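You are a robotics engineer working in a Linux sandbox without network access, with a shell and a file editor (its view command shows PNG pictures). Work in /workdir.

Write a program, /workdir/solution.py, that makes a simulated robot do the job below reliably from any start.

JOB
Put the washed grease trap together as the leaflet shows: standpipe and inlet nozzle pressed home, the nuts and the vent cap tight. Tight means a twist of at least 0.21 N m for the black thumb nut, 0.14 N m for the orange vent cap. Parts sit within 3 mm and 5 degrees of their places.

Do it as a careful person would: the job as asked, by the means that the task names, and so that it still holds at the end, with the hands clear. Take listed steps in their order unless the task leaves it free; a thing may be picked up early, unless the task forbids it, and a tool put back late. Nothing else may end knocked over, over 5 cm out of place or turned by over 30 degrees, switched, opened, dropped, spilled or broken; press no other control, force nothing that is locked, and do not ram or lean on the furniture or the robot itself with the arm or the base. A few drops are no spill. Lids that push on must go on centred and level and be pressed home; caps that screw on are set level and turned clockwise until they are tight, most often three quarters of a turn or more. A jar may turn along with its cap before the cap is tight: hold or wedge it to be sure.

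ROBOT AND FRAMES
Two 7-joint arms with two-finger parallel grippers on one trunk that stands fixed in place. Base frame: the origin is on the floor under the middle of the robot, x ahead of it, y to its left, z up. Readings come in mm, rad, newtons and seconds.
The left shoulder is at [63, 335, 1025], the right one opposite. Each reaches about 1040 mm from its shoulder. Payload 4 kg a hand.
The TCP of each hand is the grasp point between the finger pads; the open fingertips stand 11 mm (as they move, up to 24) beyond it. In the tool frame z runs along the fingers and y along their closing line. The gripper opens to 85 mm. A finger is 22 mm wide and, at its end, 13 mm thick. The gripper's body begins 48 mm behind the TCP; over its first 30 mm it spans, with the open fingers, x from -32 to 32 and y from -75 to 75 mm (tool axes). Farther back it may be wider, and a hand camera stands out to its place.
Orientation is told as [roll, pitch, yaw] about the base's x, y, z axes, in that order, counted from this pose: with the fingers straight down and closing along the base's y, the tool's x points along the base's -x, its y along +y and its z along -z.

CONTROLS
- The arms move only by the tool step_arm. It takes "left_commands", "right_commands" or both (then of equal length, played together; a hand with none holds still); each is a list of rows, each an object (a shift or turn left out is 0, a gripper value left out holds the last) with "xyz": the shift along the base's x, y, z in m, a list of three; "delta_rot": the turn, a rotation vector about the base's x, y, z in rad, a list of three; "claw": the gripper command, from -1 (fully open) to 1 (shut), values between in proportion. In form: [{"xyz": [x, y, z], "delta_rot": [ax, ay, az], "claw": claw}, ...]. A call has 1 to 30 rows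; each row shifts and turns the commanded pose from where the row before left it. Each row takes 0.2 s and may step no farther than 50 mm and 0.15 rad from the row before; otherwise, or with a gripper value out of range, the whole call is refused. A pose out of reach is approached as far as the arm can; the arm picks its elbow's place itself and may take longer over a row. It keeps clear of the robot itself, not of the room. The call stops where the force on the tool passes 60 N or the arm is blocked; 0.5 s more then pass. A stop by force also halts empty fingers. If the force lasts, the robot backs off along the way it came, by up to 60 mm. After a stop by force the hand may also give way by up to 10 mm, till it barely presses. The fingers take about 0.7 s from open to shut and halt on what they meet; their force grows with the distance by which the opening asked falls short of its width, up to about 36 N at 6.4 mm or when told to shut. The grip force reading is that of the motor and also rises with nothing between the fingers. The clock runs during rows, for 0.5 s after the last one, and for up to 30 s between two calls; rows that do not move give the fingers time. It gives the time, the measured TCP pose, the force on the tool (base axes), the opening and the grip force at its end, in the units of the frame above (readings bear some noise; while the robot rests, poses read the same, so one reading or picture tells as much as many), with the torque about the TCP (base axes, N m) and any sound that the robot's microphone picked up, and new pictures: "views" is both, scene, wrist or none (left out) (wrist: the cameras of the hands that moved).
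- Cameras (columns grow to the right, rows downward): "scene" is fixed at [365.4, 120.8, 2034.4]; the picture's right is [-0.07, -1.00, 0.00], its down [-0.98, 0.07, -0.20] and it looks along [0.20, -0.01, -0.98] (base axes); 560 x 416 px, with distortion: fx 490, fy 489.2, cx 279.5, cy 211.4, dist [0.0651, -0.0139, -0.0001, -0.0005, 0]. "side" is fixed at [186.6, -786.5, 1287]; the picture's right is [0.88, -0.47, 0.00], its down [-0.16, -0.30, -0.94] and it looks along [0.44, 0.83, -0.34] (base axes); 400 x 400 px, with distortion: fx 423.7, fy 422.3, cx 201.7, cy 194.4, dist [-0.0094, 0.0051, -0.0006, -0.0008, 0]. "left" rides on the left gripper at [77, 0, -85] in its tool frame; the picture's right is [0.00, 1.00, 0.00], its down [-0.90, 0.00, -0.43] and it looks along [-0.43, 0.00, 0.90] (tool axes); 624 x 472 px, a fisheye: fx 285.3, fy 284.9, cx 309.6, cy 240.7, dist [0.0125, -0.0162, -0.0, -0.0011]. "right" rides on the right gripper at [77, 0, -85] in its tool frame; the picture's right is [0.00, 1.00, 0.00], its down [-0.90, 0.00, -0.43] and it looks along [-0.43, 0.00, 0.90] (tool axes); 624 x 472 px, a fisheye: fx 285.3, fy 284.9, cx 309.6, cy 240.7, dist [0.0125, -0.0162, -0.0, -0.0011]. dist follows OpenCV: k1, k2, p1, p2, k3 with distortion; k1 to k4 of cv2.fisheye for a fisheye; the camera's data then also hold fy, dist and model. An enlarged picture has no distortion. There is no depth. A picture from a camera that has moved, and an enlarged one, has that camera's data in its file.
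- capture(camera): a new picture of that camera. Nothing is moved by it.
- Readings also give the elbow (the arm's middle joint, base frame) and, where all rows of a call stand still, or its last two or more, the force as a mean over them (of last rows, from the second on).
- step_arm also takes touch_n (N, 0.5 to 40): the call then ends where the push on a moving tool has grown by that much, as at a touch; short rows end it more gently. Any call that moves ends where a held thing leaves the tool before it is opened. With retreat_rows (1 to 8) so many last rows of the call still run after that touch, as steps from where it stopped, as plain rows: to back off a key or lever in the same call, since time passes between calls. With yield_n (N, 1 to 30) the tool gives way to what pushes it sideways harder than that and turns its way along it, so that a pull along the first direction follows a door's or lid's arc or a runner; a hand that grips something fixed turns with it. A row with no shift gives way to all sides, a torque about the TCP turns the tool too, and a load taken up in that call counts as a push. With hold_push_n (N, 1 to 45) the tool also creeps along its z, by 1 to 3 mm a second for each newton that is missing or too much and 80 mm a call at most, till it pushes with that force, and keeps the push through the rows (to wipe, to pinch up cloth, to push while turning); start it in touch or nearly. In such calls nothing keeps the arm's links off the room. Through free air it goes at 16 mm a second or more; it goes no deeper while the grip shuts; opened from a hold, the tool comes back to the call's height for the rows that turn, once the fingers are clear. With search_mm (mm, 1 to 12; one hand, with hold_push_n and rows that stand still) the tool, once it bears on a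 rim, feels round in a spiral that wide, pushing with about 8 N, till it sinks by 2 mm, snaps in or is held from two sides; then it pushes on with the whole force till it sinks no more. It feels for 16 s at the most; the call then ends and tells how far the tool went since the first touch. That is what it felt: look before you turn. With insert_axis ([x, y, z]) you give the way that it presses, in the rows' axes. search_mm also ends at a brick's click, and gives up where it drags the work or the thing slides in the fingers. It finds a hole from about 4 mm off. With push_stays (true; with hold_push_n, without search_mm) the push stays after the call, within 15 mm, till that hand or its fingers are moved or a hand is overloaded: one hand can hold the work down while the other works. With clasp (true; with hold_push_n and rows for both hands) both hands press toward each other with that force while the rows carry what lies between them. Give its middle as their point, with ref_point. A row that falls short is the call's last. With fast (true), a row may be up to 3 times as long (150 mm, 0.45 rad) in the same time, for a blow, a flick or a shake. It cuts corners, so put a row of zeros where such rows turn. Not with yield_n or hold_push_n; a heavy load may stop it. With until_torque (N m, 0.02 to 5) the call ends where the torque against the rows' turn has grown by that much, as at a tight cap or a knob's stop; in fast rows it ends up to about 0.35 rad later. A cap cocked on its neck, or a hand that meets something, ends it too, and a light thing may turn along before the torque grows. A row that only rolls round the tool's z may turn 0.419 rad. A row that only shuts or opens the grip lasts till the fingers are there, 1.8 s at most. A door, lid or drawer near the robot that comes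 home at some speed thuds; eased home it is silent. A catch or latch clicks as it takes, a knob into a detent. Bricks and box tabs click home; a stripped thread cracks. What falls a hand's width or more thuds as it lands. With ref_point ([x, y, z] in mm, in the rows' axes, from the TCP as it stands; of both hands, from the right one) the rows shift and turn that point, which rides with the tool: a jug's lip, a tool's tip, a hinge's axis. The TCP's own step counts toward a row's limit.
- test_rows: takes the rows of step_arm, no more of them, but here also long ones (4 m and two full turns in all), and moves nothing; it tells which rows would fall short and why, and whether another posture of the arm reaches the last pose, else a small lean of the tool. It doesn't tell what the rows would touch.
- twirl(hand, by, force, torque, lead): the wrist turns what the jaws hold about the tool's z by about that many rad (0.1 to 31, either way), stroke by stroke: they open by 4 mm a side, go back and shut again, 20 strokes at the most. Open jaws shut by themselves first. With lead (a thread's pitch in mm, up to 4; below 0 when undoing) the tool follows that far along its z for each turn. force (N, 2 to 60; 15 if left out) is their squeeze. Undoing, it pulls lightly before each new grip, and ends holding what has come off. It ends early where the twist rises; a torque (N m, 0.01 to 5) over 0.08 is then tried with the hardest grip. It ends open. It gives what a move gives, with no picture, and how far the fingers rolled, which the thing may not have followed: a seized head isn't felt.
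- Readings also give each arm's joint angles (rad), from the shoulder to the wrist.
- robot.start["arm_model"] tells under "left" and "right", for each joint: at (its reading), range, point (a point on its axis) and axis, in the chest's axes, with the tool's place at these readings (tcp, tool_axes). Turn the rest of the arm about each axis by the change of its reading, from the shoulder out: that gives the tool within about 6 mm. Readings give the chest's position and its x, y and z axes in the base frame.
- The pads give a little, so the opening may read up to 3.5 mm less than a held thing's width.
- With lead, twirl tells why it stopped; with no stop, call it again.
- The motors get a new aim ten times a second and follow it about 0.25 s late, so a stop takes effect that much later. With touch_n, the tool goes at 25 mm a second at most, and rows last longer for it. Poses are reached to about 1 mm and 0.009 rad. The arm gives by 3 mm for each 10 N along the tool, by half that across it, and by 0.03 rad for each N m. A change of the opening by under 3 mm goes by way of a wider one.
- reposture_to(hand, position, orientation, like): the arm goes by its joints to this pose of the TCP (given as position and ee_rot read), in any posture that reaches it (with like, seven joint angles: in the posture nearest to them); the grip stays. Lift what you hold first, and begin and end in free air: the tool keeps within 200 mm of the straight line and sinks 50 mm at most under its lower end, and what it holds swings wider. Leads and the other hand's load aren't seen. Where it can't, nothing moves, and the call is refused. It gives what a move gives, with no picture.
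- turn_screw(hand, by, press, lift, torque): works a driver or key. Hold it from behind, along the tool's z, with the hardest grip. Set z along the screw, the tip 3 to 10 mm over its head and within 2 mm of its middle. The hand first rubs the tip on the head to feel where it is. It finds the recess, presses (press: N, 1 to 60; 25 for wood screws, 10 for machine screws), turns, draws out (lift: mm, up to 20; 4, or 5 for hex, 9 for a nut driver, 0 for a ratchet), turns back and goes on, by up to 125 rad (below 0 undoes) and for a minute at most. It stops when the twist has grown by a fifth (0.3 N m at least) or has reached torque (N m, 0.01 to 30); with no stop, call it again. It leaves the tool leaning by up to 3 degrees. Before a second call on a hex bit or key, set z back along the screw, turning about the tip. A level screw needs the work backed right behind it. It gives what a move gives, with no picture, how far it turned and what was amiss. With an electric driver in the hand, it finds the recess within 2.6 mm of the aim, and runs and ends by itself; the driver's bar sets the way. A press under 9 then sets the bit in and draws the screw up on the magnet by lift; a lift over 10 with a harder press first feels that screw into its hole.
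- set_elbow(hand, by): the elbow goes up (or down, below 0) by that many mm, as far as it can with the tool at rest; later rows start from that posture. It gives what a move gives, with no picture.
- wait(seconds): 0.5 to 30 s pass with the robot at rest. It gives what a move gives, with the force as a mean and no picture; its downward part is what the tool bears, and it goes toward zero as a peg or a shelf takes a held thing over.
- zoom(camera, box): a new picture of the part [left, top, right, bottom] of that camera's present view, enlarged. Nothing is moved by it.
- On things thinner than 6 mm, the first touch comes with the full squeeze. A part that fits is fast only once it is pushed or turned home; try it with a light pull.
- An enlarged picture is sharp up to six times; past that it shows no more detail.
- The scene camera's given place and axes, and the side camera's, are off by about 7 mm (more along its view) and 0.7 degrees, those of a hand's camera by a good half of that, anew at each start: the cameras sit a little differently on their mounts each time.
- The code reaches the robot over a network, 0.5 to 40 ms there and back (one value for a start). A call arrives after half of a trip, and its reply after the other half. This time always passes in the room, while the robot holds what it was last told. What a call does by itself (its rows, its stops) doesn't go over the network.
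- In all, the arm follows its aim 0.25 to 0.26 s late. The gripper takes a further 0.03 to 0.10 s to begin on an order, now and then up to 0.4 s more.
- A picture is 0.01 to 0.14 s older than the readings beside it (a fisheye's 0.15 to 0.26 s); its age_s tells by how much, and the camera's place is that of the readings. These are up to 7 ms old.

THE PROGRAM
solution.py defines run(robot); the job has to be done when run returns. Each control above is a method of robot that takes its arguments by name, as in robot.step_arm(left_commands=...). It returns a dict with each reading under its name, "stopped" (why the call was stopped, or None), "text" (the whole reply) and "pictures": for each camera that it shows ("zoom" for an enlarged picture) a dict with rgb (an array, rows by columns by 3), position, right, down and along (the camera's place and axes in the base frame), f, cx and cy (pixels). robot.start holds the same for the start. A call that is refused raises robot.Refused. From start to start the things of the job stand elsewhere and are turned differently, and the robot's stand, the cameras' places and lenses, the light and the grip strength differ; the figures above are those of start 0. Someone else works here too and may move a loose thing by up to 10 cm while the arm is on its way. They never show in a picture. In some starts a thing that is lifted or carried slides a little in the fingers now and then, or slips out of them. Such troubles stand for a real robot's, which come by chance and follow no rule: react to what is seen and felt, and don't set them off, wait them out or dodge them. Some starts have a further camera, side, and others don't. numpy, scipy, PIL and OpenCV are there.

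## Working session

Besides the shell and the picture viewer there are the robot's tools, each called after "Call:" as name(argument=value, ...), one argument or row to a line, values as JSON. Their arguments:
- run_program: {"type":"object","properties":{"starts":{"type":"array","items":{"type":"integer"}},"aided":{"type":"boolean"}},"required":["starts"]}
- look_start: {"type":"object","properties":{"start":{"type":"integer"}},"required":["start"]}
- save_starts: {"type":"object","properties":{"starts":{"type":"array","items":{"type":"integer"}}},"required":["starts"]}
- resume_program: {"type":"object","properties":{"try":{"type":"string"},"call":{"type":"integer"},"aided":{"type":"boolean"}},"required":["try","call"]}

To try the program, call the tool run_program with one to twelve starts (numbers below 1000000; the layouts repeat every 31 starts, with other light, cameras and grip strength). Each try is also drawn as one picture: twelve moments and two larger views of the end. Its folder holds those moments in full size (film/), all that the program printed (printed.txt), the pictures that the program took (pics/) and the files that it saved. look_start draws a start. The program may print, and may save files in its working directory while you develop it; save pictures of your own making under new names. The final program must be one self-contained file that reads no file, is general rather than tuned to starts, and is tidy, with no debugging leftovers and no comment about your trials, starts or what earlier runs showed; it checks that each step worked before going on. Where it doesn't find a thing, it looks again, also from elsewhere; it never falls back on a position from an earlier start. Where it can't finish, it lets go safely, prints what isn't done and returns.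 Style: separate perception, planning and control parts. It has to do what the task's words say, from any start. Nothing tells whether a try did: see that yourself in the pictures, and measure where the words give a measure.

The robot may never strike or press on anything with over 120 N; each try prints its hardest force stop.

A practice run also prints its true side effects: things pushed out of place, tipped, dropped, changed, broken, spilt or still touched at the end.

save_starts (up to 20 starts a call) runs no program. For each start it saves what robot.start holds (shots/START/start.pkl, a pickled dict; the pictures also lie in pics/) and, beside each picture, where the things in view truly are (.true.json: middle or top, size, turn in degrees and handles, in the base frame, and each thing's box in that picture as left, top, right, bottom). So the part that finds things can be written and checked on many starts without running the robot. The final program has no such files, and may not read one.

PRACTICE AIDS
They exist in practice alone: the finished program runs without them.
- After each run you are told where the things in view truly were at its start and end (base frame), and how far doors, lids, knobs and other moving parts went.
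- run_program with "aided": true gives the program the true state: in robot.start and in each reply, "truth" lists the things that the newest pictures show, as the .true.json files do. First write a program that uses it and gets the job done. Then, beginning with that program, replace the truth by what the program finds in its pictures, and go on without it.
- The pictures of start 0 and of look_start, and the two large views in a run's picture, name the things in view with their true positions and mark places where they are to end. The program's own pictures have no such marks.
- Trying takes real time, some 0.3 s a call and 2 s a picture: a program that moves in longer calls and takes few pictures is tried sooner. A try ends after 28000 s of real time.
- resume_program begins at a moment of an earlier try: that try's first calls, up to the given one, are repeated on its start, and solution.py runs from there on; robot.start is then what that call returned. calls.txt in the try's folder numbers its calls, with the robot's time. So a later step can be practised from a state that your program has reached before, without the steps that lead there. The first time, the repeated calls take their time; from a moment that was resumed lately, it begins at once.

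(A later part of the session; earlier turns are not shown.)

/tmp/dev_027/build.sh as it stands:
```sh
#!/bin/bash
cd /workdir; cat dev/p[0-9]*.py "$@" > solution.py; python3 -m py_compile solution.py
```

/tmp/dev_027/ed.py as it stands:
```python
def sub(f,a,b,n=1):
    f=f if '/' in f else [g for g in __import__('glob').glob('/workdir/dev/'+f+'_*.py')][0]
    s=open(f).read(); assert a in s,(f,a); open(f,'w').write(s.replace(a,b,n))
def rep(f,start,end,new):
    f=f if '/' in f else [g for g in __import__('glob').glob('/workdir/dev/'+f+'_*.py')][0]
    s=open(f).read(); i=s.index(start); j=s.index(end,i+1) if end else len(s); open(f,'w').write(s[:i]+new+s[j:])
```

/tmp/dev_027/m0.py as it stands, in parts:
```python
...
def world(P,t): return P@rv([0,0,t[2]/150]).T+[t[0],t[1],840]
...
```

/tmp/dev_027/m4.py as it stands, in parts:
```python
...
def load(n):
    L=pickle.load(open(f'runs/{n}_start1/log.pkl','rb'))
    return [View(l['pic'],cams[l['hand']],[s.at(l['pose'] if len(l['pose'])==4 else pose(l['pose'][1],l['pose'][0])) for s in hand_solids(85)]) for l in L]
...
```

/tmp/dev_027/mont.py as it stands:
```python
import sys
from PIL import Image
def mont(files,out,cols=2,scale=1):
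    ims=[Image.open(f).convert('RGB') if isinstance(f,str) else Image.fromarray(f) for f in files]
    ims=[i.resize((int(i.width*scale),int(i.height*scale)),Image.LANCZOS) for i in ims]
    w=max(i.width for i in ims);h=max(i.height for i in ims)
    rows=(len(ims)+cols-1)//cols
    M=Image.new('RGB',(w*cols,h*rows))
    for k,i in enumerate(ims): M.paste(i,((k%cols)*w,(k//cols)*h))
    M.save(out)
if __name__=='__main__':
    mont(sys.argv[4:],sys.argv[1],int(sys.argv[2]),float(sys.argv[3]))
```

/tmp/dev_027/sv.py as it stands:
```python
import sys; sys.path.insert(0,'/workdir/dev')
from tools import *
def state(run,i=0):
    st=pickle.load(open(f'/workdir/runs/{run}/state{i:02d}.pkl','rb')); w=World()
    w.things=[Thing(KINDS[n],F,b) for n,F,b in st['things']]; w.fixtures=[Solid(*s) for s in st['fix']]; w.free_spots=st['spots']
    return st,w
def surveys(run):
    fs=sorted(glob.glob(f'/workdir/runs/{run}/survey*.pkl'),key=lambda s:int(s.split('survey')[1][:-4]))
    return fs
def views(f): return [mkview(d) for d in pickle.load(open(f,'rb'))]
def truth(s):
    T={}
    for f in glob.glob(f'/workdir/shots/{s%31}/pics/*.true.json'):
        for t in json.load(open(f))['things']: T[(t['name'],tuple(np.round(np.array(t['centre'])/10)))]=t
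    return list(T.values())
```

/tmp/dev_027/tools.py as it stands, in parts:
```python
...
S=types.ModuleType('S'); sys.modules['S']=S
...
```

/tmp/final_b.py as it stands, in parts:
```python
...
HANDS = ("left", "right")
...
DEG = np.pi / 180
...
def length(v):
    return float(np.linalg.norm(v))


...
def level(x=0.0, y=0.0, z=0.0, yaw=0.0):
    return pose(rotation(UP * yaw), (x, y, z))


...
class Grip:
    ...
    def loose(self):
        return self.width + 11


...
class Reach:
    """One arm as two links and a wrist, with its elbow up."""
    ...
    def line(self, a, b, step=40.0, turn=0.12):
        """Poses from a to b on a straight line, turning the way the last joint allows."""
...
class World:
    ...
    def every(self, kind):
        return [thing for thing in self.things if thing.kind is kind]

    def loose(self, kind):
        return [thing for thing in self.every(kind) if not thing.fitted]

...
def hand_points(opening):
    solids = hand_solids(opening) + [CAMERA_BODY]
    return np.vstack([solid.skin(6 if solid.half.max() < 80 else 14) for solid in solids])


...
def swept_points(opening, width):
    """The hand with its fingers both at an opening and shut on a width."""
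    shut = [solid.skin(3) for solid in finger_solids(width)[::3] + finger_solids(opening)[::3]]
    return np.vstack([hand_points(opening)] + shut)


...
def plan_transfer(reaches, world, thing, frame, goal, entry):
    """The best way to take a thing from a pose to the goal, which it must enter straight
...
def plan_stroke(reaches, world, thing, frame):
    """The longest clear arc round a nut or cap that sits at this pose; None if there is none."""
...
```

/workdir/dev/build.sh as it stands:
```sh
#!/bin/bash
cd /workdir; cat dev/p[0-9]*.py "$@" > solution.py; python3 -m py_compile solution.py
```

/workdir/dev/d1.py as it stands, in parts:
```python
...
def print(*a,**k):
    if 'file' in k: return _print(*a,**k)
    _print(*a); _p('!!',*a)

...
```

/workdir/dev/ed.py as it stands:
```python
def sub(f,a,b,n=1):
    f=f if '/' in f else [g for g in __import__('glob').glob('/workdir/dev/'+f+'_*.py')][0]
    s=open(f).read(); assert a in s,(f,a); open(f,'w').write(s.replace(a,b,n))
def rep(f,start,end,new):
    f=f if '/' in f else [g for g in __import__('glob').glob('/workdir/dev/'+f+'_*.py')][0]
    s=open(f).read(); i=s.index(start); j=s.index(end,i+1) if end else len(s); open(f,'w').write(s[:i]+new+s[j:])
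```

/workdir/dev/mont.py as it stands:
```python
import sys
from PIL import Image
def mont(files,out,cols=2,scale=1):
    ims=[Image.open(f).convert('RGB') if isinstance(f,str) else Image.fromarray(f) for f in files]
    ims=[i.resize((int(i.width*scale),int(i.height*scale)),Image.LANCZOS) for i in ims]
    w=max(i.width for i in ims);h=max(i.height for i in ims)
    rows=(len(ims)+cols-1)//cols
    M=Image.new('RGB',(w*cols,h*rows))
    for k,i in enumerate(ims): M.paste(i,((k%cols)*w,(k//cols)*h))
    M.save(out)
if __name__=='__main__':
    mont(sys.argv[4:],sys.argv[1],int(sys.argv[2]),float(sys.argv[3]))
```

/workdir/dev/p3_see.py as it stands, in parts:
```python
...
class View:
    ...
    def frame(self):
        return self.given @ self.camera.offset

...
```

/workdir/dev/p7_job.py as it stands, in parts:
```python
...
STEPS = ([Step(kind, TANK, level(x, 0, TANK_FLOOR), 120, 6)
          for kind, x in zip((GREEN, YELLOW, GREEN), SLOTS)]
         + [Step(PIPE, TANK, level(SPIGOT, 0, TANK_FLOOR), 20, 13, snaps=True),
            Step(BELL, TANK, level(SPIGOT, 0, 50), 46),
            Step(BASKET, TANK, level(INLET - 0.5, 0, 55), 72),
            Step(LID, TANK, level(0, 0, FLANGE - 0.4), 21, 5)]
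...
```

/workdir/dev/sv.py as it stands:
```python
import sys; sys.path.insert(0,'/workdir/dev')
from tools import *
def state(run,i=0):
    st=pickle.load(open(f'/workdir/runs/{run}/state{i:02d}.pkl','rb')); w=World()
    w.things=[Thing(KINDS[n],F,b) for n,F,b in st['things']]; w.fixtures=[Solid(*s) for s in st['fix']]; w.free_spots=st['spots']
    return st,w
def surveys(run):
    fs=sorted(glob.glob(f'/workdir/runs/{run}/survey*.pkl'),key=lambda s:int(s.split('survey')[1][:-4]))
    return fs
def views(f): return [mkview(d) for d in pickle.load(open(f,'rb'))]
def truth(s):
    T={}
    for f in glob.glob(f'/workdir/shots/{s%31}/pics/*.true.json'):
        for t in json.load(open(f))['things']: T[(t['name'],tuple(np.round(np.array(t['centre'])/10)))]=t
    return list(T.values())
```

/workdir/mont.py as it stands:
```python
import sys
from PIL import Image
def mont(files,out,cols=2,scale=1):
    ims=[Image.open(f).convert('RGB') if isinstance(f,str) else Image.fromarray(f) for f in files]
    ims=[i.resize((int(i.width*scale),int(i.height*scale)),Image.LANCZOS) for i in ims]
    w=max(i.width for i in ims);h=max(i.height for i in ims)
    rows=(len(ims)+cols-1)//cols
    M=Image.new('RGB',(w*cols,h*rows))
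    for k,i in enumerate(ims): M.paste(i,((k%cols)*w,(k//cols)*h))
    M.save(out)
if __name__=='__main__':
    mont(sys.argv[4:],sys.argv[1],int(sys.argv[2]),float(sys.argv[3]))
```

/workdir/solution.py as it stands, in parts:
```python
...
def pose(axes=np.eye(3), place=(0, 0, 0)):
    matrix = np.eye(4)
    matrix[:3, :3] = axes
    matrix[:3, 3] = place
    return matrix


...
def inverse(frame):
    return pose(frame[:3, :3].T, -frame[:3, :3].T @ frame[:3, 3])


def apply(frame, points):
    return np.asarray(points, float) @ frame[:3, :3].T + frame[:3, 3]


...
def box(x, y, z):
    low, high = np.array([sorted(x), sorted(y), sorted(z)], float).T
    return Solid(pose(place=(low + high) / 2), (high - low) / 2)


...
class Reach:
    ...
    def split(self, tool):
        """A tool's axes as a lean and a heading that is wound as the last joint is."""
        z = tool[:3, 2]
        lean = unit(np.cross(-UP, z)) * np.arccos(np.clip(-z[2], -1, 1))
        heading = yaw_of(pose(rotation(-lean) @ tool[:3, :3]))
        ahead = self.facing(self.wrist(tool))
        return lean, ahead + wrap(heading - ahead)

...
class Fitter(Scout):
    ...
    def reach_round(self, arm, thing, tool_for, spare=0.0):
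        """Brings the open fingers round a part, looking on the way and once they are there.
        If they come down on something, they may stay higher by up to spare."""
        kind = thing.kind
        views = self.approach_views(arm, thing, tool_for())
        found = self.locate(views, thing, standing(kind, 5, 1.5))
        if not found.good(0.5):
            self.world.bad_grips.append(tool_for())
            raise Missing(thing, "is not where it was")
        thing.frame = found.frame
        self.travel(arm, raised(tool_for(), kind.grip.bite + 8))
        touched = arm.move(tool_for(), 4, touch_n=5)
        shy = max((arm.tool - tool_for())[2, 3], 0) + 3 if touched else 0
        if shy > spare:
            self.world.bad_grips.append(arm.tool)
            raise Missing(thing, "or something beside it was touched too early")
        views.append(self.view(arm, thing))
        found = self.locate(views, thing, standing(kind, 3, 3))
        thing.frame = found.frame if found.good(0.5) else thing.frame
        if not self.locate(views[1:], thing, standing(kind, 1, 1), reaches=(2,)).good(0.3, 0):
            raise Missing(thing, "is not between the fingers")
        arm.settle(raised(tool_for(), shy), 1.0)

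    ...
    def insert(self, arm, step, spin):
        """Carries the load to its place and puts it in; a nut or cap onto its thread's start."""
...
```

```bash
cd /workdir; grep -n "^def hand_solids" -B32 -A22 solution.py; grep -n "CAMERA_BODY" solution.py; grep -n "^LID" -A14 solution.py; grep -n "^TANK" -A16 solution.py; d=runs/037_start10444/pics; ls $d | awk -F_ '$1>=570 && $1<=700' | grep png | tr '\n' ' '
```

```text
309-CAP = Kind("vent cap", [Piece(cylinder(14.75, (2, 18.3)), "orange")],
310-           19, Grip(29.7, 15, spare=7))
311-NOZZLE = Kind("inlet nozzle", [Piece(cylinder(15.2, (17, 52)), "blue"),
312-                               Piece(cylinder(13.3, (0, 13)), "blue"),
313-                               Piece(cylinder(20, (12, 18)), "blue"), hole(11, 54.5, "black")],
314-              55, Grip(31.2, 28, spare=14))
315-
316-TRAY = Kind("blue tray", [Piece(box((-160, 160), (-162.5, 162.5), (9, 9)), "blue", mark=True)],
317-            12, symmetry=2, bulk=rim(160, 162.5, 3.5, (0, 12)), spots=[((155, 0, 9), "blue")])
318-TRAY_SPOTS = [level(x, y, 3.5) for x in (-100, 0, 100) for y in (-100, 0, 100)]
319-SHEET = box((-210, 210), (-1, 1), (0, 297)).at(pose(rotation([-26.4 * DEG, 0, 0]), (0, 0, 4)))
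320-LEAFLET = Kind("leaflet", [Piece(SHEET, "white")], 270, symmetry=1, least=200,
321-               spots=[(apply(SHEET.frame, [x, 0, z]), "white")
322-                      for z in (130, 40) for x in (198, -198)])
323-RACK_POSTS = [box((-11, 11), (46 * side, 69 * side), (0, 30)) for side in (-1, 1)]
324-
325-
326-def fingertip(opening):
327-    """How far the fingertips stand beyond the TCP."""
328-    return np.sqrt(57.5 ** 2 - (opening / 2 - 5.5) ** 2) - 33
329-
330-
331-def finger_solids(opening):
332-    gap, tip = opening / 2, fingertip(opening)
333-    solids = []
334-    for side in (-1, 1):
335-        solids += [box((-11, 11), (gap * side, (gap + 13) * side), (tip - 38, tip)),
336-                   box((-14, 14), (gap * side, (gap + 21) * side), (tip - 46, tip - 30)),
337-                   box((-20, 20), (gap * side, (gap + 32) * side), (tip - 60, tip - 42))]
338-    return solids
339-
340-
341:def hand_solids(opening):
342-    """The gripper and the wrist in the tool frame, without the camera."""
343-    knuckle = max(opening / 2 + 32, 62)
344-    return finger_solids(opening) + [box((-20, 20), (-knuckle, knuckle), (-90, -44)),
345-                                     box((-32, 32), (-42, 42), (-78, -48)),
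346-                                     cylinder(42, (-150, -78)), cylinder(48, (-330, -150))]
347-
348-
349-CAMERA_BODY = box((30, 102), (-24, 24), (-150, -74))
350-
351-
352-# ---------------------------------------------------------------------------
353-# Perception
354-# ---------------------------------------------------------------------------
355-
356-HUES = {"red": (0, 11), "orange": (21, 9), "yellow": (49, 11), "green": (140, 30),
357-        "blue": (216, 28)}
358-CAMERA_ERROR = np.array([4.0, 4.0, 6.0, 0.007, 0.007, 0.007])
359-
360-
361-def nudge(six):
362-    """A small shift and turn as a pose."""
363-    return pose(rotation(six[3:]), six[:3])
349:CAMERA_BODY = box((30, 102), (-24, 24), (-150, -74))
997:    solids = hand_solids(opening) + [CAMERA_BODY]
1499:        hand = [solid.at(arm.tool) for solid in hand_solids(arm.opening) + [CAMERA_BODY]]
126:LID_PLATE = 6.0
127-INLET = -83.2
128-VENT = 88.0
129-
130-
131-@dataclass
132-class Solid:
133-    """A box, or an upright cylinder inscribed in that box."""
134-
135-    frame: np.ndarray
136-    half: np.ndarray
137-    round: bool = False
138-
139-    def at(self, frame):
140-        return Solid(frame @ self.frame, self.half, self.round)
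--
300:LID = Kind("lid", [Piece(box((-39.7, 39.7), (-7.5, 7.5), (LID_PLATE, 31)), "black"),
301-                   Piece(cylinder(20, (LID_PLATE, 16), INLET), "blue")]
302-           + [hole(4, LID_PLATE, "hole", x, y) for x, y in STUDS],
303-           31, Grip(16, 19, across=90 * DEG, cant=8 * DEG, pull=6.0), symmetry=1,
304-           deck=box((-150, 150), (-95, 95), (0, LID_PLATE)),
305-           bulk=[box((-150, 150), (-95, 95), (0, LID_PLATE - 1)), cylinder(4, (0, 19), VENT)],
306-           spots=[((INLET - 17, 0, 15), "blue")] + [((x, 0, 27), "black") for x in (0, -30, 30)])
307-NUT = Kind("thumb nut", [Piece(cylinder(14.15, (4, 17)), "black"), hole(3.3, 17, "any")],
308-           17, Grip(29.4, 13.5, spare=7))
309-CAP = Kind("vent cap", [Piece(cylinder(14.75, (2, 18.3)), "orange")],
310-           19, Grip(29.7, 15, spare=7))
311-NOZZLE = Kind("inlet nozzle", [Piece(cylinder(15.2, (17, 52)), "blue"),
312-                               Piece(cylinder(13.3, (0, 13)), "blue"),
313-                               Piece(cylinder(20, (12, 18)), "blue"), hole(11, 54.5, "black")],
314-              55, Grip(31.2, 28, spare=14))
120:TANK_FLOOR = 7.0
121-FLANGE = 125.2
122-SLOTS = (-34.0, 4.0, 42.0)
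123-SPIGOT = 88.0
124-STUDS = [(-105.0, -84.0), (105.0, 84.0), (-105.0, 84.0), (105.0, -84.0)]
125-STUD_TOP = 144.0
126-LID_PLATE = 6.0
127-INLET = -83.2
128-VENT = 88.0
129-
130-
131-@dataclass
132-class Solid:
133-    """A box, or an upright cylinder inscribed in that box."""
134-
135-    frame: np.ndarray
136-    half: np.ndarray
--
280:TANK = Kind("tank", [sticker((131, 148), "red"), sticker((-148, -131), "blue")], FLANGE,
281-            symmetry=1, least=150, deck=box((-115, 115), (-60, 60), (0, TANK_FLOOR)),
282-            bulk=rim(150, 95, 24, (0, FLANGE - 1))
283-            + [cylinder(3, (FLANGE, STUD_TOP), x, y) for x, y in STUDS]
284-            + [box((x - 7, x + 7), (59 * side, 71 * side), (TANK_FLOOR, 112))
285-               for x in SLOTS for side in (-1, 1)])
286-GREEN = Kind("green baffle", [Piece(box((-2, 2), (-18, 18), (60, 114.5)), "green"),
287-                              Piece(box((-2, 2), (-69, 69), (0, 69)), "green")],
288-             115, Grip(4, 26, across=0, rise=36), symmetry=2, sway=0.05)
289-YELLOW = Kind("yellow baffle", [Piece(box((-2, 2), (-69, 69), (30, 115)), "yellow")],
290-              115, Grip(4, 26, across=0, rise=36), symmetry=2, sway=0.05,
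291-              bulk=[box((-2, 2), (-69, 69), (0, 30))])
292-PIPE = Kind("standpipe", [Piece(cylinder(15.9, (0, 87.5)), "white"), hole(12.5, 88, "any")],
293-            88, Grip(31.5, 27, spare=15))
294-BELL = Kind("siphon bell", [Piece(cylinder(22, (0, 50.5)), "red")], 52,
295-            Grip(43.5, 25, spare=12))
296-BASKET = Kind("strainer basket", [Piece(box((-4.8, 4.8), (-66, 66), (44, 62.5)), "black")],
570_zoom.png 573_zoom.png 575_zoom.png 580_zoom.png 589_left.png 592_left.png 595_left.png 598_left.png 604_zoom.png 612_left.png 615_left.png 618_left.png 622_left.png 628_zoom.png 636_left.png 639_left.png 642_left.png 645_left.png 651_zoom.png 659_left.png 662_left.png 665_left.png 668_left.png 673_zoom.png 677_zoom.png 686_zoom.png 688_left.png 692_zoom.png 695_zoom.png 
```

```bash
cd /workdir; d=runs/037_start10444/pics; python3 dev/mont.py /tmp/m2.png 3 0.75 $d/552_zoom.png $d/692_zoom.png $d/908_zoom.png $d/800_zoom.png $d/1039_zoom.png $d/1146_zoom.png
```

```text
(no output)
```

View /tmp/m2.png

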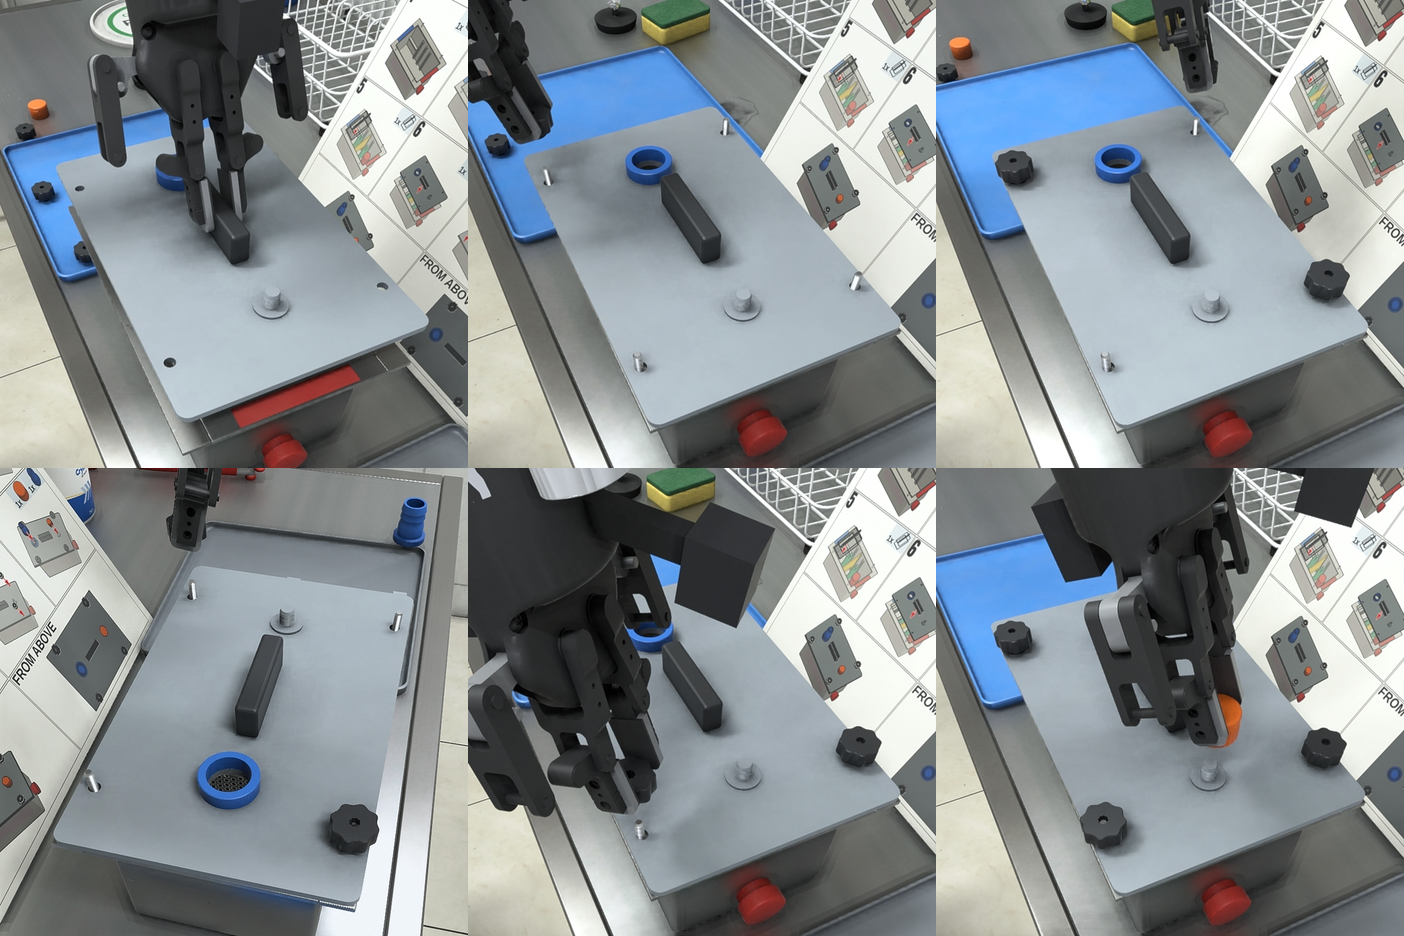

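```bash
cd /workdir; cat > /tmp/ov.py <<'E'
import sys,glob,json,os; sys.path.insert(0,'/workdir')
import numpy as np, cv2
from solution import *
def cam(f): return json.load(open(f))
def tool_of(j):
    Rc=np.array([j['right'],j['down'],j['along']]).T
    Rt=np.array([[0,1,0],[-0.9,0,-0.43],[-0.43,0,0.9]],float); Rt/=np.linalg.norm(Rt,axis=1)[:,None]
    R=Rc@Rt; return pose(R,np.array(j['position'])-R@[77,0,-85])
def proj(j,P):
    d=P-j['position']; z=d@j['along']; return np.c_[j['cx']+j['f']*(d@j['right'])/z, j['cy']+j['f']*(d@j['down'])/z]
pairs=[]
for d in sorted(glob.glob('runs/03[67]_*')):
    fs=sorted(glob.glob(d+'/pics/*.json'),key=lambda f:int(os.path.basename(f).split('_')[0]))
    for a,b in zip(fs[60:],fs[61:]):
        if 'zoom' in b and 'zoom' not in a:
            ja,jb=cam(a),cam(b)
            if jb['position'][2]<1250 or np.linalg.norm(np.array(ja['position'])-jb['position'])<100: continue
            T=tool_of(ja); p=proj(jb,apply(T,np.array([[-55,0,-95.]])))[0]
            loc=apply(inverse(T),np.array(jb['position']))
            if 40<p[0]<580 and 40<p[1]<580: pairs.append((a,b,loc,p))
print(len(pairs))
import pickle; pickle.dump(pairs,open('/tmp/pairs.pkl','wb'))
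for a,b,loc,p in pairs: print(b,np.round(loc),np.round(p))
E
python3 /tmp/ov.py | head -70
```

```text
23
runs/036_start2404/pics/1043_zoom.json [ 127.  230. -195.] [169.  64.]
runs/036_start3111/pics/449_zoom.json [ 376.   90. -103.] [239.  46.]
runs/036_start3111/pics/458_zoom.json [ 380.   90. -112.] [241.  45.]
runs/036_start4567/pics/757_zoom.json [ -92. -275. -219.] [144.  44.]
runs/036_start5821/pics/454_zoom.json [363. 166. -12.] [198. 102.]
runs/036_start5821/pics/463_zoom.json [364. 166. -19.] [197.  88.]
runs/036_start5821/pics/1069_zoom.json [ 191.  240. -138.] [183. 122.]
runs/036_start5821/pics/1158_zoom.json [ 113. -243. -165.] [541.  47.]
runs/036_start6006/pics/962_zoom.json [ 128.  235. -192.] [170.  81.]
runs/037_start10444/pics/552_zoom.json [ 357.  141. -104.] [230.  48.]
runs/037_start10444/pics/561_zoom.json [ 361.  140. -113.] [230.  52.]
runs/037_start10444/pics/1146_zoom.json [ 123.  248. -184.] [184. 103.]
runs/037_start12021/pics/538_zoom.json [363. 165. -15.] [202.  97.]
runs/037_start12021/pics/547_zoom.json [369. 164. -24.] [202.  95.]
runs/037_start12021/pics/1129_zoom.json [ 192.  242. -138.] [197. 109.]
runs/037_start7273/pics/417_zoom.json [ -42. -217. -212.] [562.  41.]
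runs/037_start7273/pics/952_zoom.json [  90.  237. -205.] [125.  83.]
runs/037_start8118/pics/429_zoom.json [ -34. -208. -229.] [542. 143.]
runs/037_start8118/pics/629_zoom.json [  32.  258. -218.] [379.  69.]
runs/037_start8118/pics/973_zoom.json [ 114.  229. -202.] [95. 50.]
runs/037_start9350/pics/416_zoom.json [ -46. -220. -215.] [545.  49.]
runs/037_start9350/pics/654_zoom.json [  57.  262. -210.] [324. 100.]
runs/037_start9350/pics/974_zoom.json [  93.  239. -202.] [114.  66.]
```

```bash
cd /workdir; cat > /tmp/ov2.py <<'E'
exec(open('/tmp/ov.py').read().split('pairs=[]')[0])
import pickle,itertools
pairs=pickle.load(open('/tmp/pairs.pkl','rb'))
want=['5821/pics/1069','8118/pics/429','8118/pics/629','9350/pics/654','10444/pics/1146','12021/pics/1129']
B=eval(sys.argv[1]); out=[]
for a,b,loc,p in pairs:
    if not any(w in b for w in want): continue
    T=tool_of(cam(a)); j=cam(b); im=cv2.imread(b[:-4]+'png')
    im=(255*(im/255.)**0.5).astype(np.uint8)
    C=np.array(list(itertools.product(*B)),float); q=proj(j,apply(T,C))
    for i,k in itertools.combinations(range(8),2):
        if (C[i]!=C[k]).sum()==1: cv2.line(im,tuple(q[i].astype(int)),tuple(q[k].astype(int)),(0,255,0),1)
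    x=int(np.clip(p[0]-170,0,im.shape[1]-340)); out.append(cv2.resize(im[0:340,x:x+340],(460,460)))
cv2.imwrite('/tmp/m3.png',np.vstack([np.hstack(out[:3]),np.hstack(out[3:6])]))
E
python3 /tmp/ov2.py "[(-70,-38),(-18,18),(-115,-75)]"
```

```text
(no output)
```

View /tmp/m3.png

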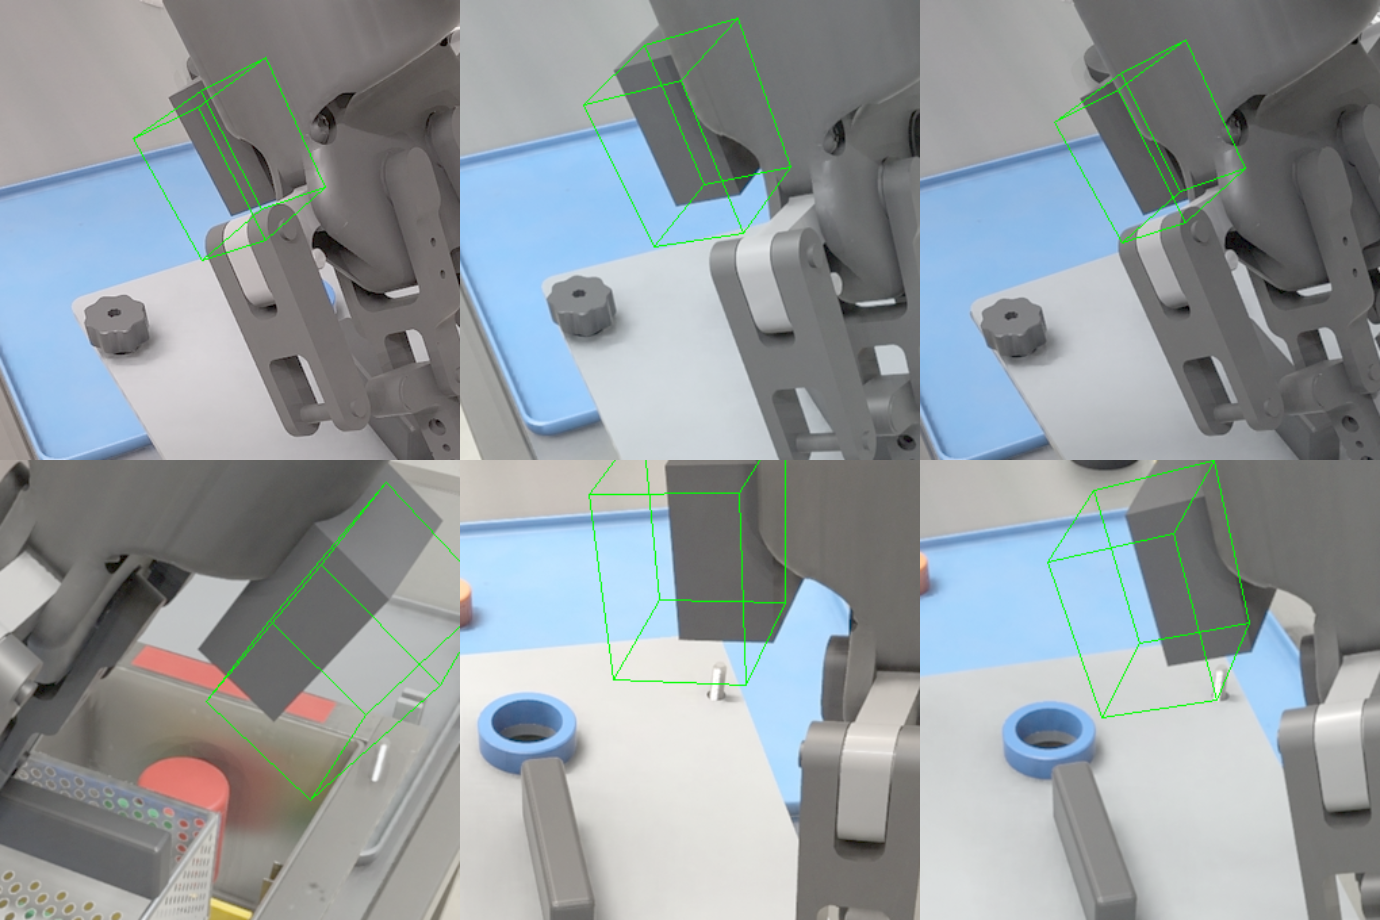

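```bash
cd /workdir; python3 /tmp/ov2.py "[(-56,-34),(-16,16),(-125,-84)]"
```

```text
(no output)
```

View /tmp/m3.png

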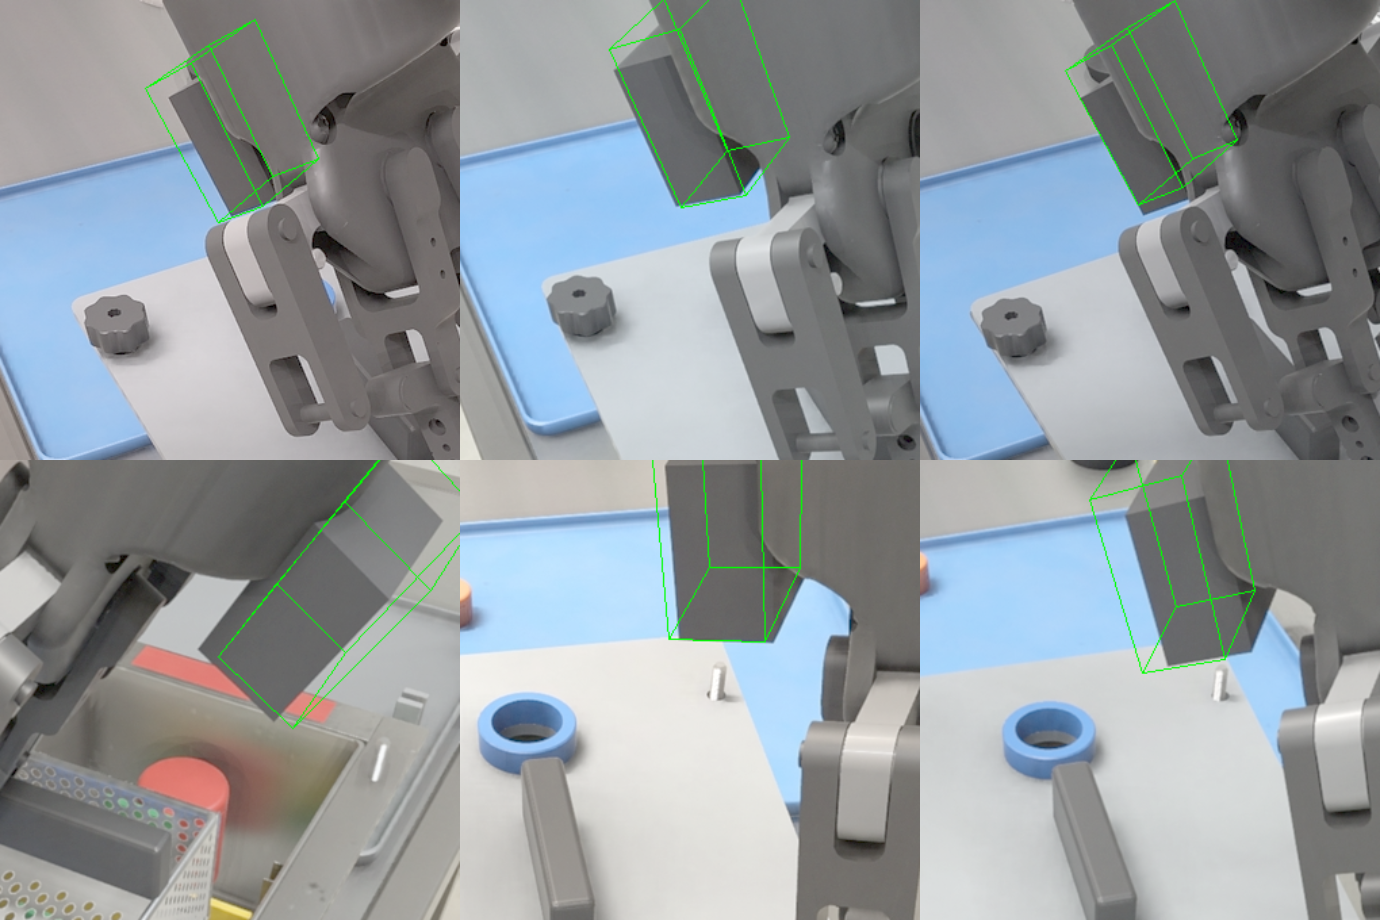

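```bash
cd /workdir; cp solution.py /tmp/final_c.py; cp solution.py /tmp/old_sol.py; cp -r dev /tmp/dev_backup; python3 - <<'E'
import sys; sys.path.insert(0,'dev')
from ed import *
sub('p2','''                                     box((-32, 32), (-42, 42), (-78, -48)),
''','''                                     box((-32, 32), (-42, 42), (-78, -48)),
                                     box((-55, -32), (-16, 16), (-122, -83)),
''')
sub('p7','''        if shy > spare:
            self.world.bad_grips.append(arm.tool)
''','''        if shy > spare:
            self.world.bad_grips.append(tool_for())
''')
E
dev/build.sh; diff /tmp/final_c.py solution.py; ls dev; ls runs/*/state00.pkl | tr '\n' ' '; ls runs/028_start36/*.pkl | head -30; cat dev/tools.py | head -30; grep -n "^STEPS" -B22 -A16 solution.py
```

```text
345a346
>                                      box((-55, -32), (-16, 16), (-122, -83)),
1747c1748
<             self.world.bad_grips.append(arm.tool)
---
>             self.world.bad_grips.append(tool_for())
b.sh
build.sh
cov.py
d1.py
ed.py
lg.sh
m0.py
m1.py
m2.py
m3.py
m4.py
m5.py
m6.py
m7.py
m8.py
m9.py
mc.py
mc2.py
mc3.py
mont.py
p1_geom.py
p2_shapes.py
p3_see.py
p4_kin.py
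p5_plan.py
p6_ctrl.py
p7_job.py
sv.py
sv2.py
t1.py
t2.py
t3.py
tools.py
x0.py
x1.py
x2.py
x3.py
x5.npy
x7.py
x8.py
x9.py
xh.py
runs/020_start1/state00.pkl runs/021_start1/state00.pkl runs/021_start3/state00.pkl runs/022_start10/state00.pkl runs/022_start15/state00.pkl runs/022_start2/state00.pkl runs/023_start7/state00.pkl runs/023_start8/state00.pkl runs/023_start9/state00.pkl runs/025_start0/state00.pkl runs/025_start18/state00.pkl runs/025_start5/state00.pkl runs/025_start6/state00.pkl runs/025_start7/state00.pkl runs/026_start1/state00.pkl runs/026_start11/state00.pkl runs/026_start12/state00.pkl runs/026_start13/state00.pkl runs/026_start14/state00.pkl runs/026_start2/state00.pkl runs/026_start37/state00.pkl runs/027_start132/state00.pkl runs/027_start16/state00.pkl runs/027_start17/state00.pkl runs/027_start19/state00.pkl runs/027_start41/state00.pkl runs/027_start65/state00.pkl runs/027_start97/state00.pkl runs/028_start109/state00.pkl runs/028_start16/state00.pkl runs/028_start36/state00.pkl runs/028_start38/state00.pkl runs/028_start45/state00.pkl runs/028_start49/state00.pkl runs/028_start62/state00.pkl runs/030_start25/state00.pkl runs/032_start12/state00.pkl runs/032_start16/state00.pkl runs/032_start2/state00.pkl runs/032_start25/state00.pkl runs/032_start87/state00.pkl runs/032_start9/state00.pkl runs/028_start36/fit001.pkl
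runs/028_start36/fit002.pkl
runs/028_start36/fit003.pkl
runs/028_start36/fit004.pkl
runs/028_start36/fit005.pkl
runs/028_start36/fit006.pkl
runs/028_start36/fit007.pkl
runs/028_start36/fit008.pkl
runs/028_start36/fit009.pkl
runs/028_start36/fit010.pkl
runs/028_start36/fit011.pkl
runs/028_start36/fit012.pkl
runs/028_start36/fit013.pkl
runs/028_start36/fit014.pkl
runs/028_start36/fit015.pkl
runs/028_start36/fit016.pkl
runs/028_start36/fit017.pkl
runs/028_start36/fit018.pkl
runs/028_start36/fit019.pkl
runs/028_start36/fit020.pkl
runs/028_start36/fit021.pkl
runs/028_start36/fit022.pkl
runs/028_start36/fit023.pkl
runs/028_start36/fit024.pkl
runs/028_start36/fit025.pkl
runs/028_start36/fit026.pkl
runs/028_start36/fit027.pkl
runs/028_start36/fit028.pkl
runs/028_start36/fit029.pkl
runs/028_start36/fit030.pkl
import sys,pickle,json,glob,time; sys.path[:0]=['/workdir','/workdir/dev']
import types,numpy as np,cv2,mont
S=types.ModuleType('S'); sys.modules['S']=S
exec(compile(''.join(open(f).read() for f in sorted(glob.glob('/workdir/dev/p[0-9]*.py'))),'S','exec'),S.__dict__)
from S import *
def tilt_of(frame): return float(np.arccos(np.clip(frame[2, 2], -1, 1)))
np.set_printoptions(suppress=True,linewidth=170,precision=2)
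def draw(view,items,crop=True,size=460,screens=False):
    im=view.data['rgb']; pts=[]
    for k,f in items:
        l=outline(view,k,f); pts.append(view.project(apply(f,l.points)))
    P=np.vstack(pts) if pts else np.zeros((0,2))
    if crop and len(P):
        c=(P.min(0)+P.max(0))/2; r=np.ptp(P,axis=0).max()/2*1.25+8
    else: c=np.array(im.shape[1::-1])/2; r=max(im.shape[:2])/2
    s=size/2/r; M=np.array([[s,0,size/2-s*c[0]],[0,s,size/2-s*c[1]]])
    o=cv2.warpAffine(im,M,(size,size),flags=cv2.INTER_CUBIC)
    for p in P: cv2.circle(o,tuple(np.round(M@[*p,1]).astype(int).tolist()),1,(255,0,255),-1)
    if screens:
        for b in view.screens.solids:
            q=view.project(b.corners()); 
            if np.abs(q).max()<3000: cv2.polylines(o,[cv2.convexHull((np.c_[q,np.ones(len(q))]@M.T).astype(np.int32))],True,(0,255,255))
    return o
def desc(f):
    F=f.frame if hasattr(f,'support') else f
    return f"{F[:3,3]} yaw {yaw_of(F)/DEG:.2f} tilt {tilt_of(F)/DEG:.2f}"+(f" sup {f.support:.2f} n {f.count}" if hasattr(f,'support') else '')
KINDS={k.name:k for k in (TANK,GREEN,YELLOW,PIPE,BELL,BASKET,LID,NUT,CAP,NOZZLE,TRAY,LEAFLET)}
def mkview(d):
    c=Camera(d['pic']); c.gains=d['gains']; c.gauge(d['err'])
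    return View(d['pic'],c,[Solid(*s) for s in d['screens']])
1360-class Thread:
1361-    """The twist that counts as tight, and how far the part is screwed down."""
1362-
1363-    twist: float
1364-    travel: float
1365-    pitch: float
1366-
1367-
1368-@dataclass
1369-class Step:
1370-    """A step of the leaflet. The place is in the frame of the tank or the lid; the part meets
1371-    its seat from entry above it and goes in with a push of force N."""
1372-
1373-    kind: Kind
1374-    on: Kind
1375-    place: np.ndarray
1376-    entry: float
1377-    force: float = 4.0
1378-    snaps: bool = False
1379-    thread: Thread = None
1380-
1381-
1382:STEPS = ([Step(kind, TANK, level(x, 0, TANK_FLOOR), 120, 6)
1383-          for kind, x in zip((GREEN, YELLOW, GREEN), SLOTS)]
1384-         + [Step(PIPE, TANK, level(SPIGOT, 0, TANK_FLOOR), 20, 13, snaps=True),
1385-            Step(BELL, TANK, level(SPIGOT, 0, 50), 46),
1386-            Step(BASKET, TANK, level(INLET - 0.5, 0, 55), 72),
1387-            Step(LID, TANK, level(0, 0, FLANGE - 0.4), 21, 5)]
1388-         + [Step(NUT, TANK, level(x, y, FLANGE + 4.8), 16, 6, thread=Thread(0.21, 6, 1.0))
1389-            for x, y in STUDS]
1390-         + [Step(CAP, LID, level(VENT, 0, 7.5), 13, 6, thread=Thread(0.14, 4.5, 1.25)),
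1391-            Step(NOZZLE, LID, level(INLET, 0, 4.5), 13, 13, snaps=True)])
1392-FLAT_PARTS = [(LID, 1), (YELLOW, 1), (GREEN, 2), (BASKET, 1)]
1393-ROUND_PARTS = [(PIPE, 1), (BELL, 1), (NOZZLE, 1), (CAP, 1), (NUT, 4)]
1394-CALIBRATION_VIEWS = [(270, 20, 0, 0), (300, 35, 25, 0), (250, 15, 0, 70), (280, 15, 0, -70),
1395-                     (240, 8, 0, -115), (300, 8, 0, 110), (230, 35, -25, 0)]
1396-SURVEY_VIEWS = [(-190, 290, 0, 0), (-50, 310, 20, -12), (110, 380, 50, 12)]
1397-SLIPS = [(0, 0), (0, 10), (0, -10), (9, 0), (0, 22), (0, -22), (9, 12), (9, -12)]
1398-
```

```bash
cd /workdir; cat > /tmp/cmp.py <<'E'
import sys; sys.path.insert(0,'/workdir/dev')
from sv import *
import S, os
new=S.hand_solids
def old(o): 
    h=new(o); return h[:-3]+h[-2:]
def model(f):
    S.hand_solids=f; S.hand_points.cache_clear(); S.swept_points.cache_clear()
t0=time.time()
for run in sys.argv[1:]:
    s=int(run.split('start')[1]); st,w=state(run,0)
    p=f'/workdir/shots/{s}/start.pkl'
    start=pickle.load(open(p if os.path.exists(p) else f'/workdir/shots/{s%31}/start.pkl','rb'))
    R={h:Reach(start,h) for h in HANDS}; out=[]
    for step in STEPS:
        goal=w.every(step.on)[0].frame@step.place
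        things=sorted(w.loose(step.kind),key=lambda t:length((t.frame-goal)[:2,3]))
        if not things: out.append(step.kind.name+':absent'); continue
        th=things[0]; model(new); tr=plan_transfer(R,w,th,th.frame,goal,step.entry)
        if tr is None:
            model(old); o=plan_transfer(R,w,th,th.frame,goal,step.entry); out.append(f'{step.kind.name}:NONE(old {"ok" if o else "none"})'); model(new)
        else: out.append(f'{step.kind.name[-3:]}:{tr.hand[0]}{tr.grasp.lean/DEG:.0f}')
        th.frame=goal@level(yaw=tr.spin if tr else 0)
        if step.thread and plan_stroke(R,w,th,level(*goal[:3,3])) is None: out.append('NOSTROKE')
        th.fitted=True
    print(run,round(time.time()-t0),' '.join(out),flush=True)
E
export OMP_NUM_THREADS=1 OPENBLAS_NUM_THREADS=1
timeout 330 python3 /tmp/cmp.py 026_start1 026_start11 026_start12 026_start13 026_start14 026_start2 027_start17 027_start19 023_start8 022_start10 022_start15 > /tmp/c1.txt 2>&1 &
timeout 330 python3 /tmp/cmp.py 032_start16 032_start25 032_start9 025_start0 025_start18 025_start5 025_start6 025_start7 021_start3 028_start49 > /tmp/c2.txt 2>&1; wait; cat /tmp/c1.txt /tmp/c2.txt
```

```text
026_start1 52 fle:r20 fle:r15 fle:r10 ipe:r10 ell:r10 ket:r20 lid:l10 nut:l10 nut:r30 nut:l10 nut:l10 cap:l10 zle:r15
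026_start11 110 fle:r10 fle:r10 fle:r10 ipe:r10 ell:r10 ket:r10 lid:l20 nut:l30 nut:r25 nut:l15 nut:l10 cap:r15 zle:r10
026_start12 152 fle:l20 fle:r25 fle:r20 ipe:r10 ell:r10 ket:r30 lid:l10 nut:l10 nut:l20 nut:l10 nut:l10 cap:l10 zle:l25
026_start13 189 fle:r10 fle:r10 fle:r10 ipe:r10 ell:r10 ket:r10 lid:l15 nut:l10 nut:r30 nut:l10 nut:l15 cap:r10 zle:r10
026_start14 220 fle:l10 fle:l10 fle:l10 ipe:l15 ell:l10 ket:l10 lid:l5 nut:l5 nut:l10 nut:l10 nut:l10 cap:l10 zle:l15
026_start2 250 fle:r20 fle:r15 fle:r15 standpipe:NONE(old none) ell:r10 ket:r15 lid:l30 nut:l30 nut:r25 nut:l20 nut:l20 cap:l25 zle:r15
027_start17 289 fle:r10 fle:r10 fle:r10 ipe:r10 ell:r10 ket:r10 lid:l10 nut:l25 nut:r15 nut:l10 nut:l10 cap:l10 zle:r10
027_start19 329 fle:r15 fle:r10 fle:r10 ipe:r10 ell:r10 ket:r20 lid:l10 nut:l5 nut:l20 nut:l10 nut:l10 cap:l10 zle:r15
032_start16 49 fle:l25 fle:r25 fle:r20 ipe:r15 ell:r15 ket:r30 lid:l10 nut:l25 nut:l20 nut:l10 nut:l10 cap:l10 zle:l35
Traceback (most recent call last):
  File "/tmp/cmp.py", line 13, in <module>
    start=pickle.load(open(p if os.path.exists(p) else f'/workdir/shots/{s%31}/start.pkl','rb'))
                      ~~~~^^^^^^^^^^^^^^^^^^^^^^^^^^^^^^^^^^^^^^^^^^^^^^^^^^^^^^^^^^^^^^^^^^^^^
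FileNotFoundError: [Errno 2] No such file or directory: '/workdir/shots/25/start.pkl'
```

```bash
cd /workdir; dev/build.sh; diff /tmp/final_c.py solution.py; awk 'length>100' solution.py | wc -l
```

```text
345a346
>                                      box((-55, -32), (-16, 16), (-122, -83)),
1747c1748
<             self.world.bad_grips.append(arm.tool)
---
>             self.world.bad_grips.append(tool_for())
0
```

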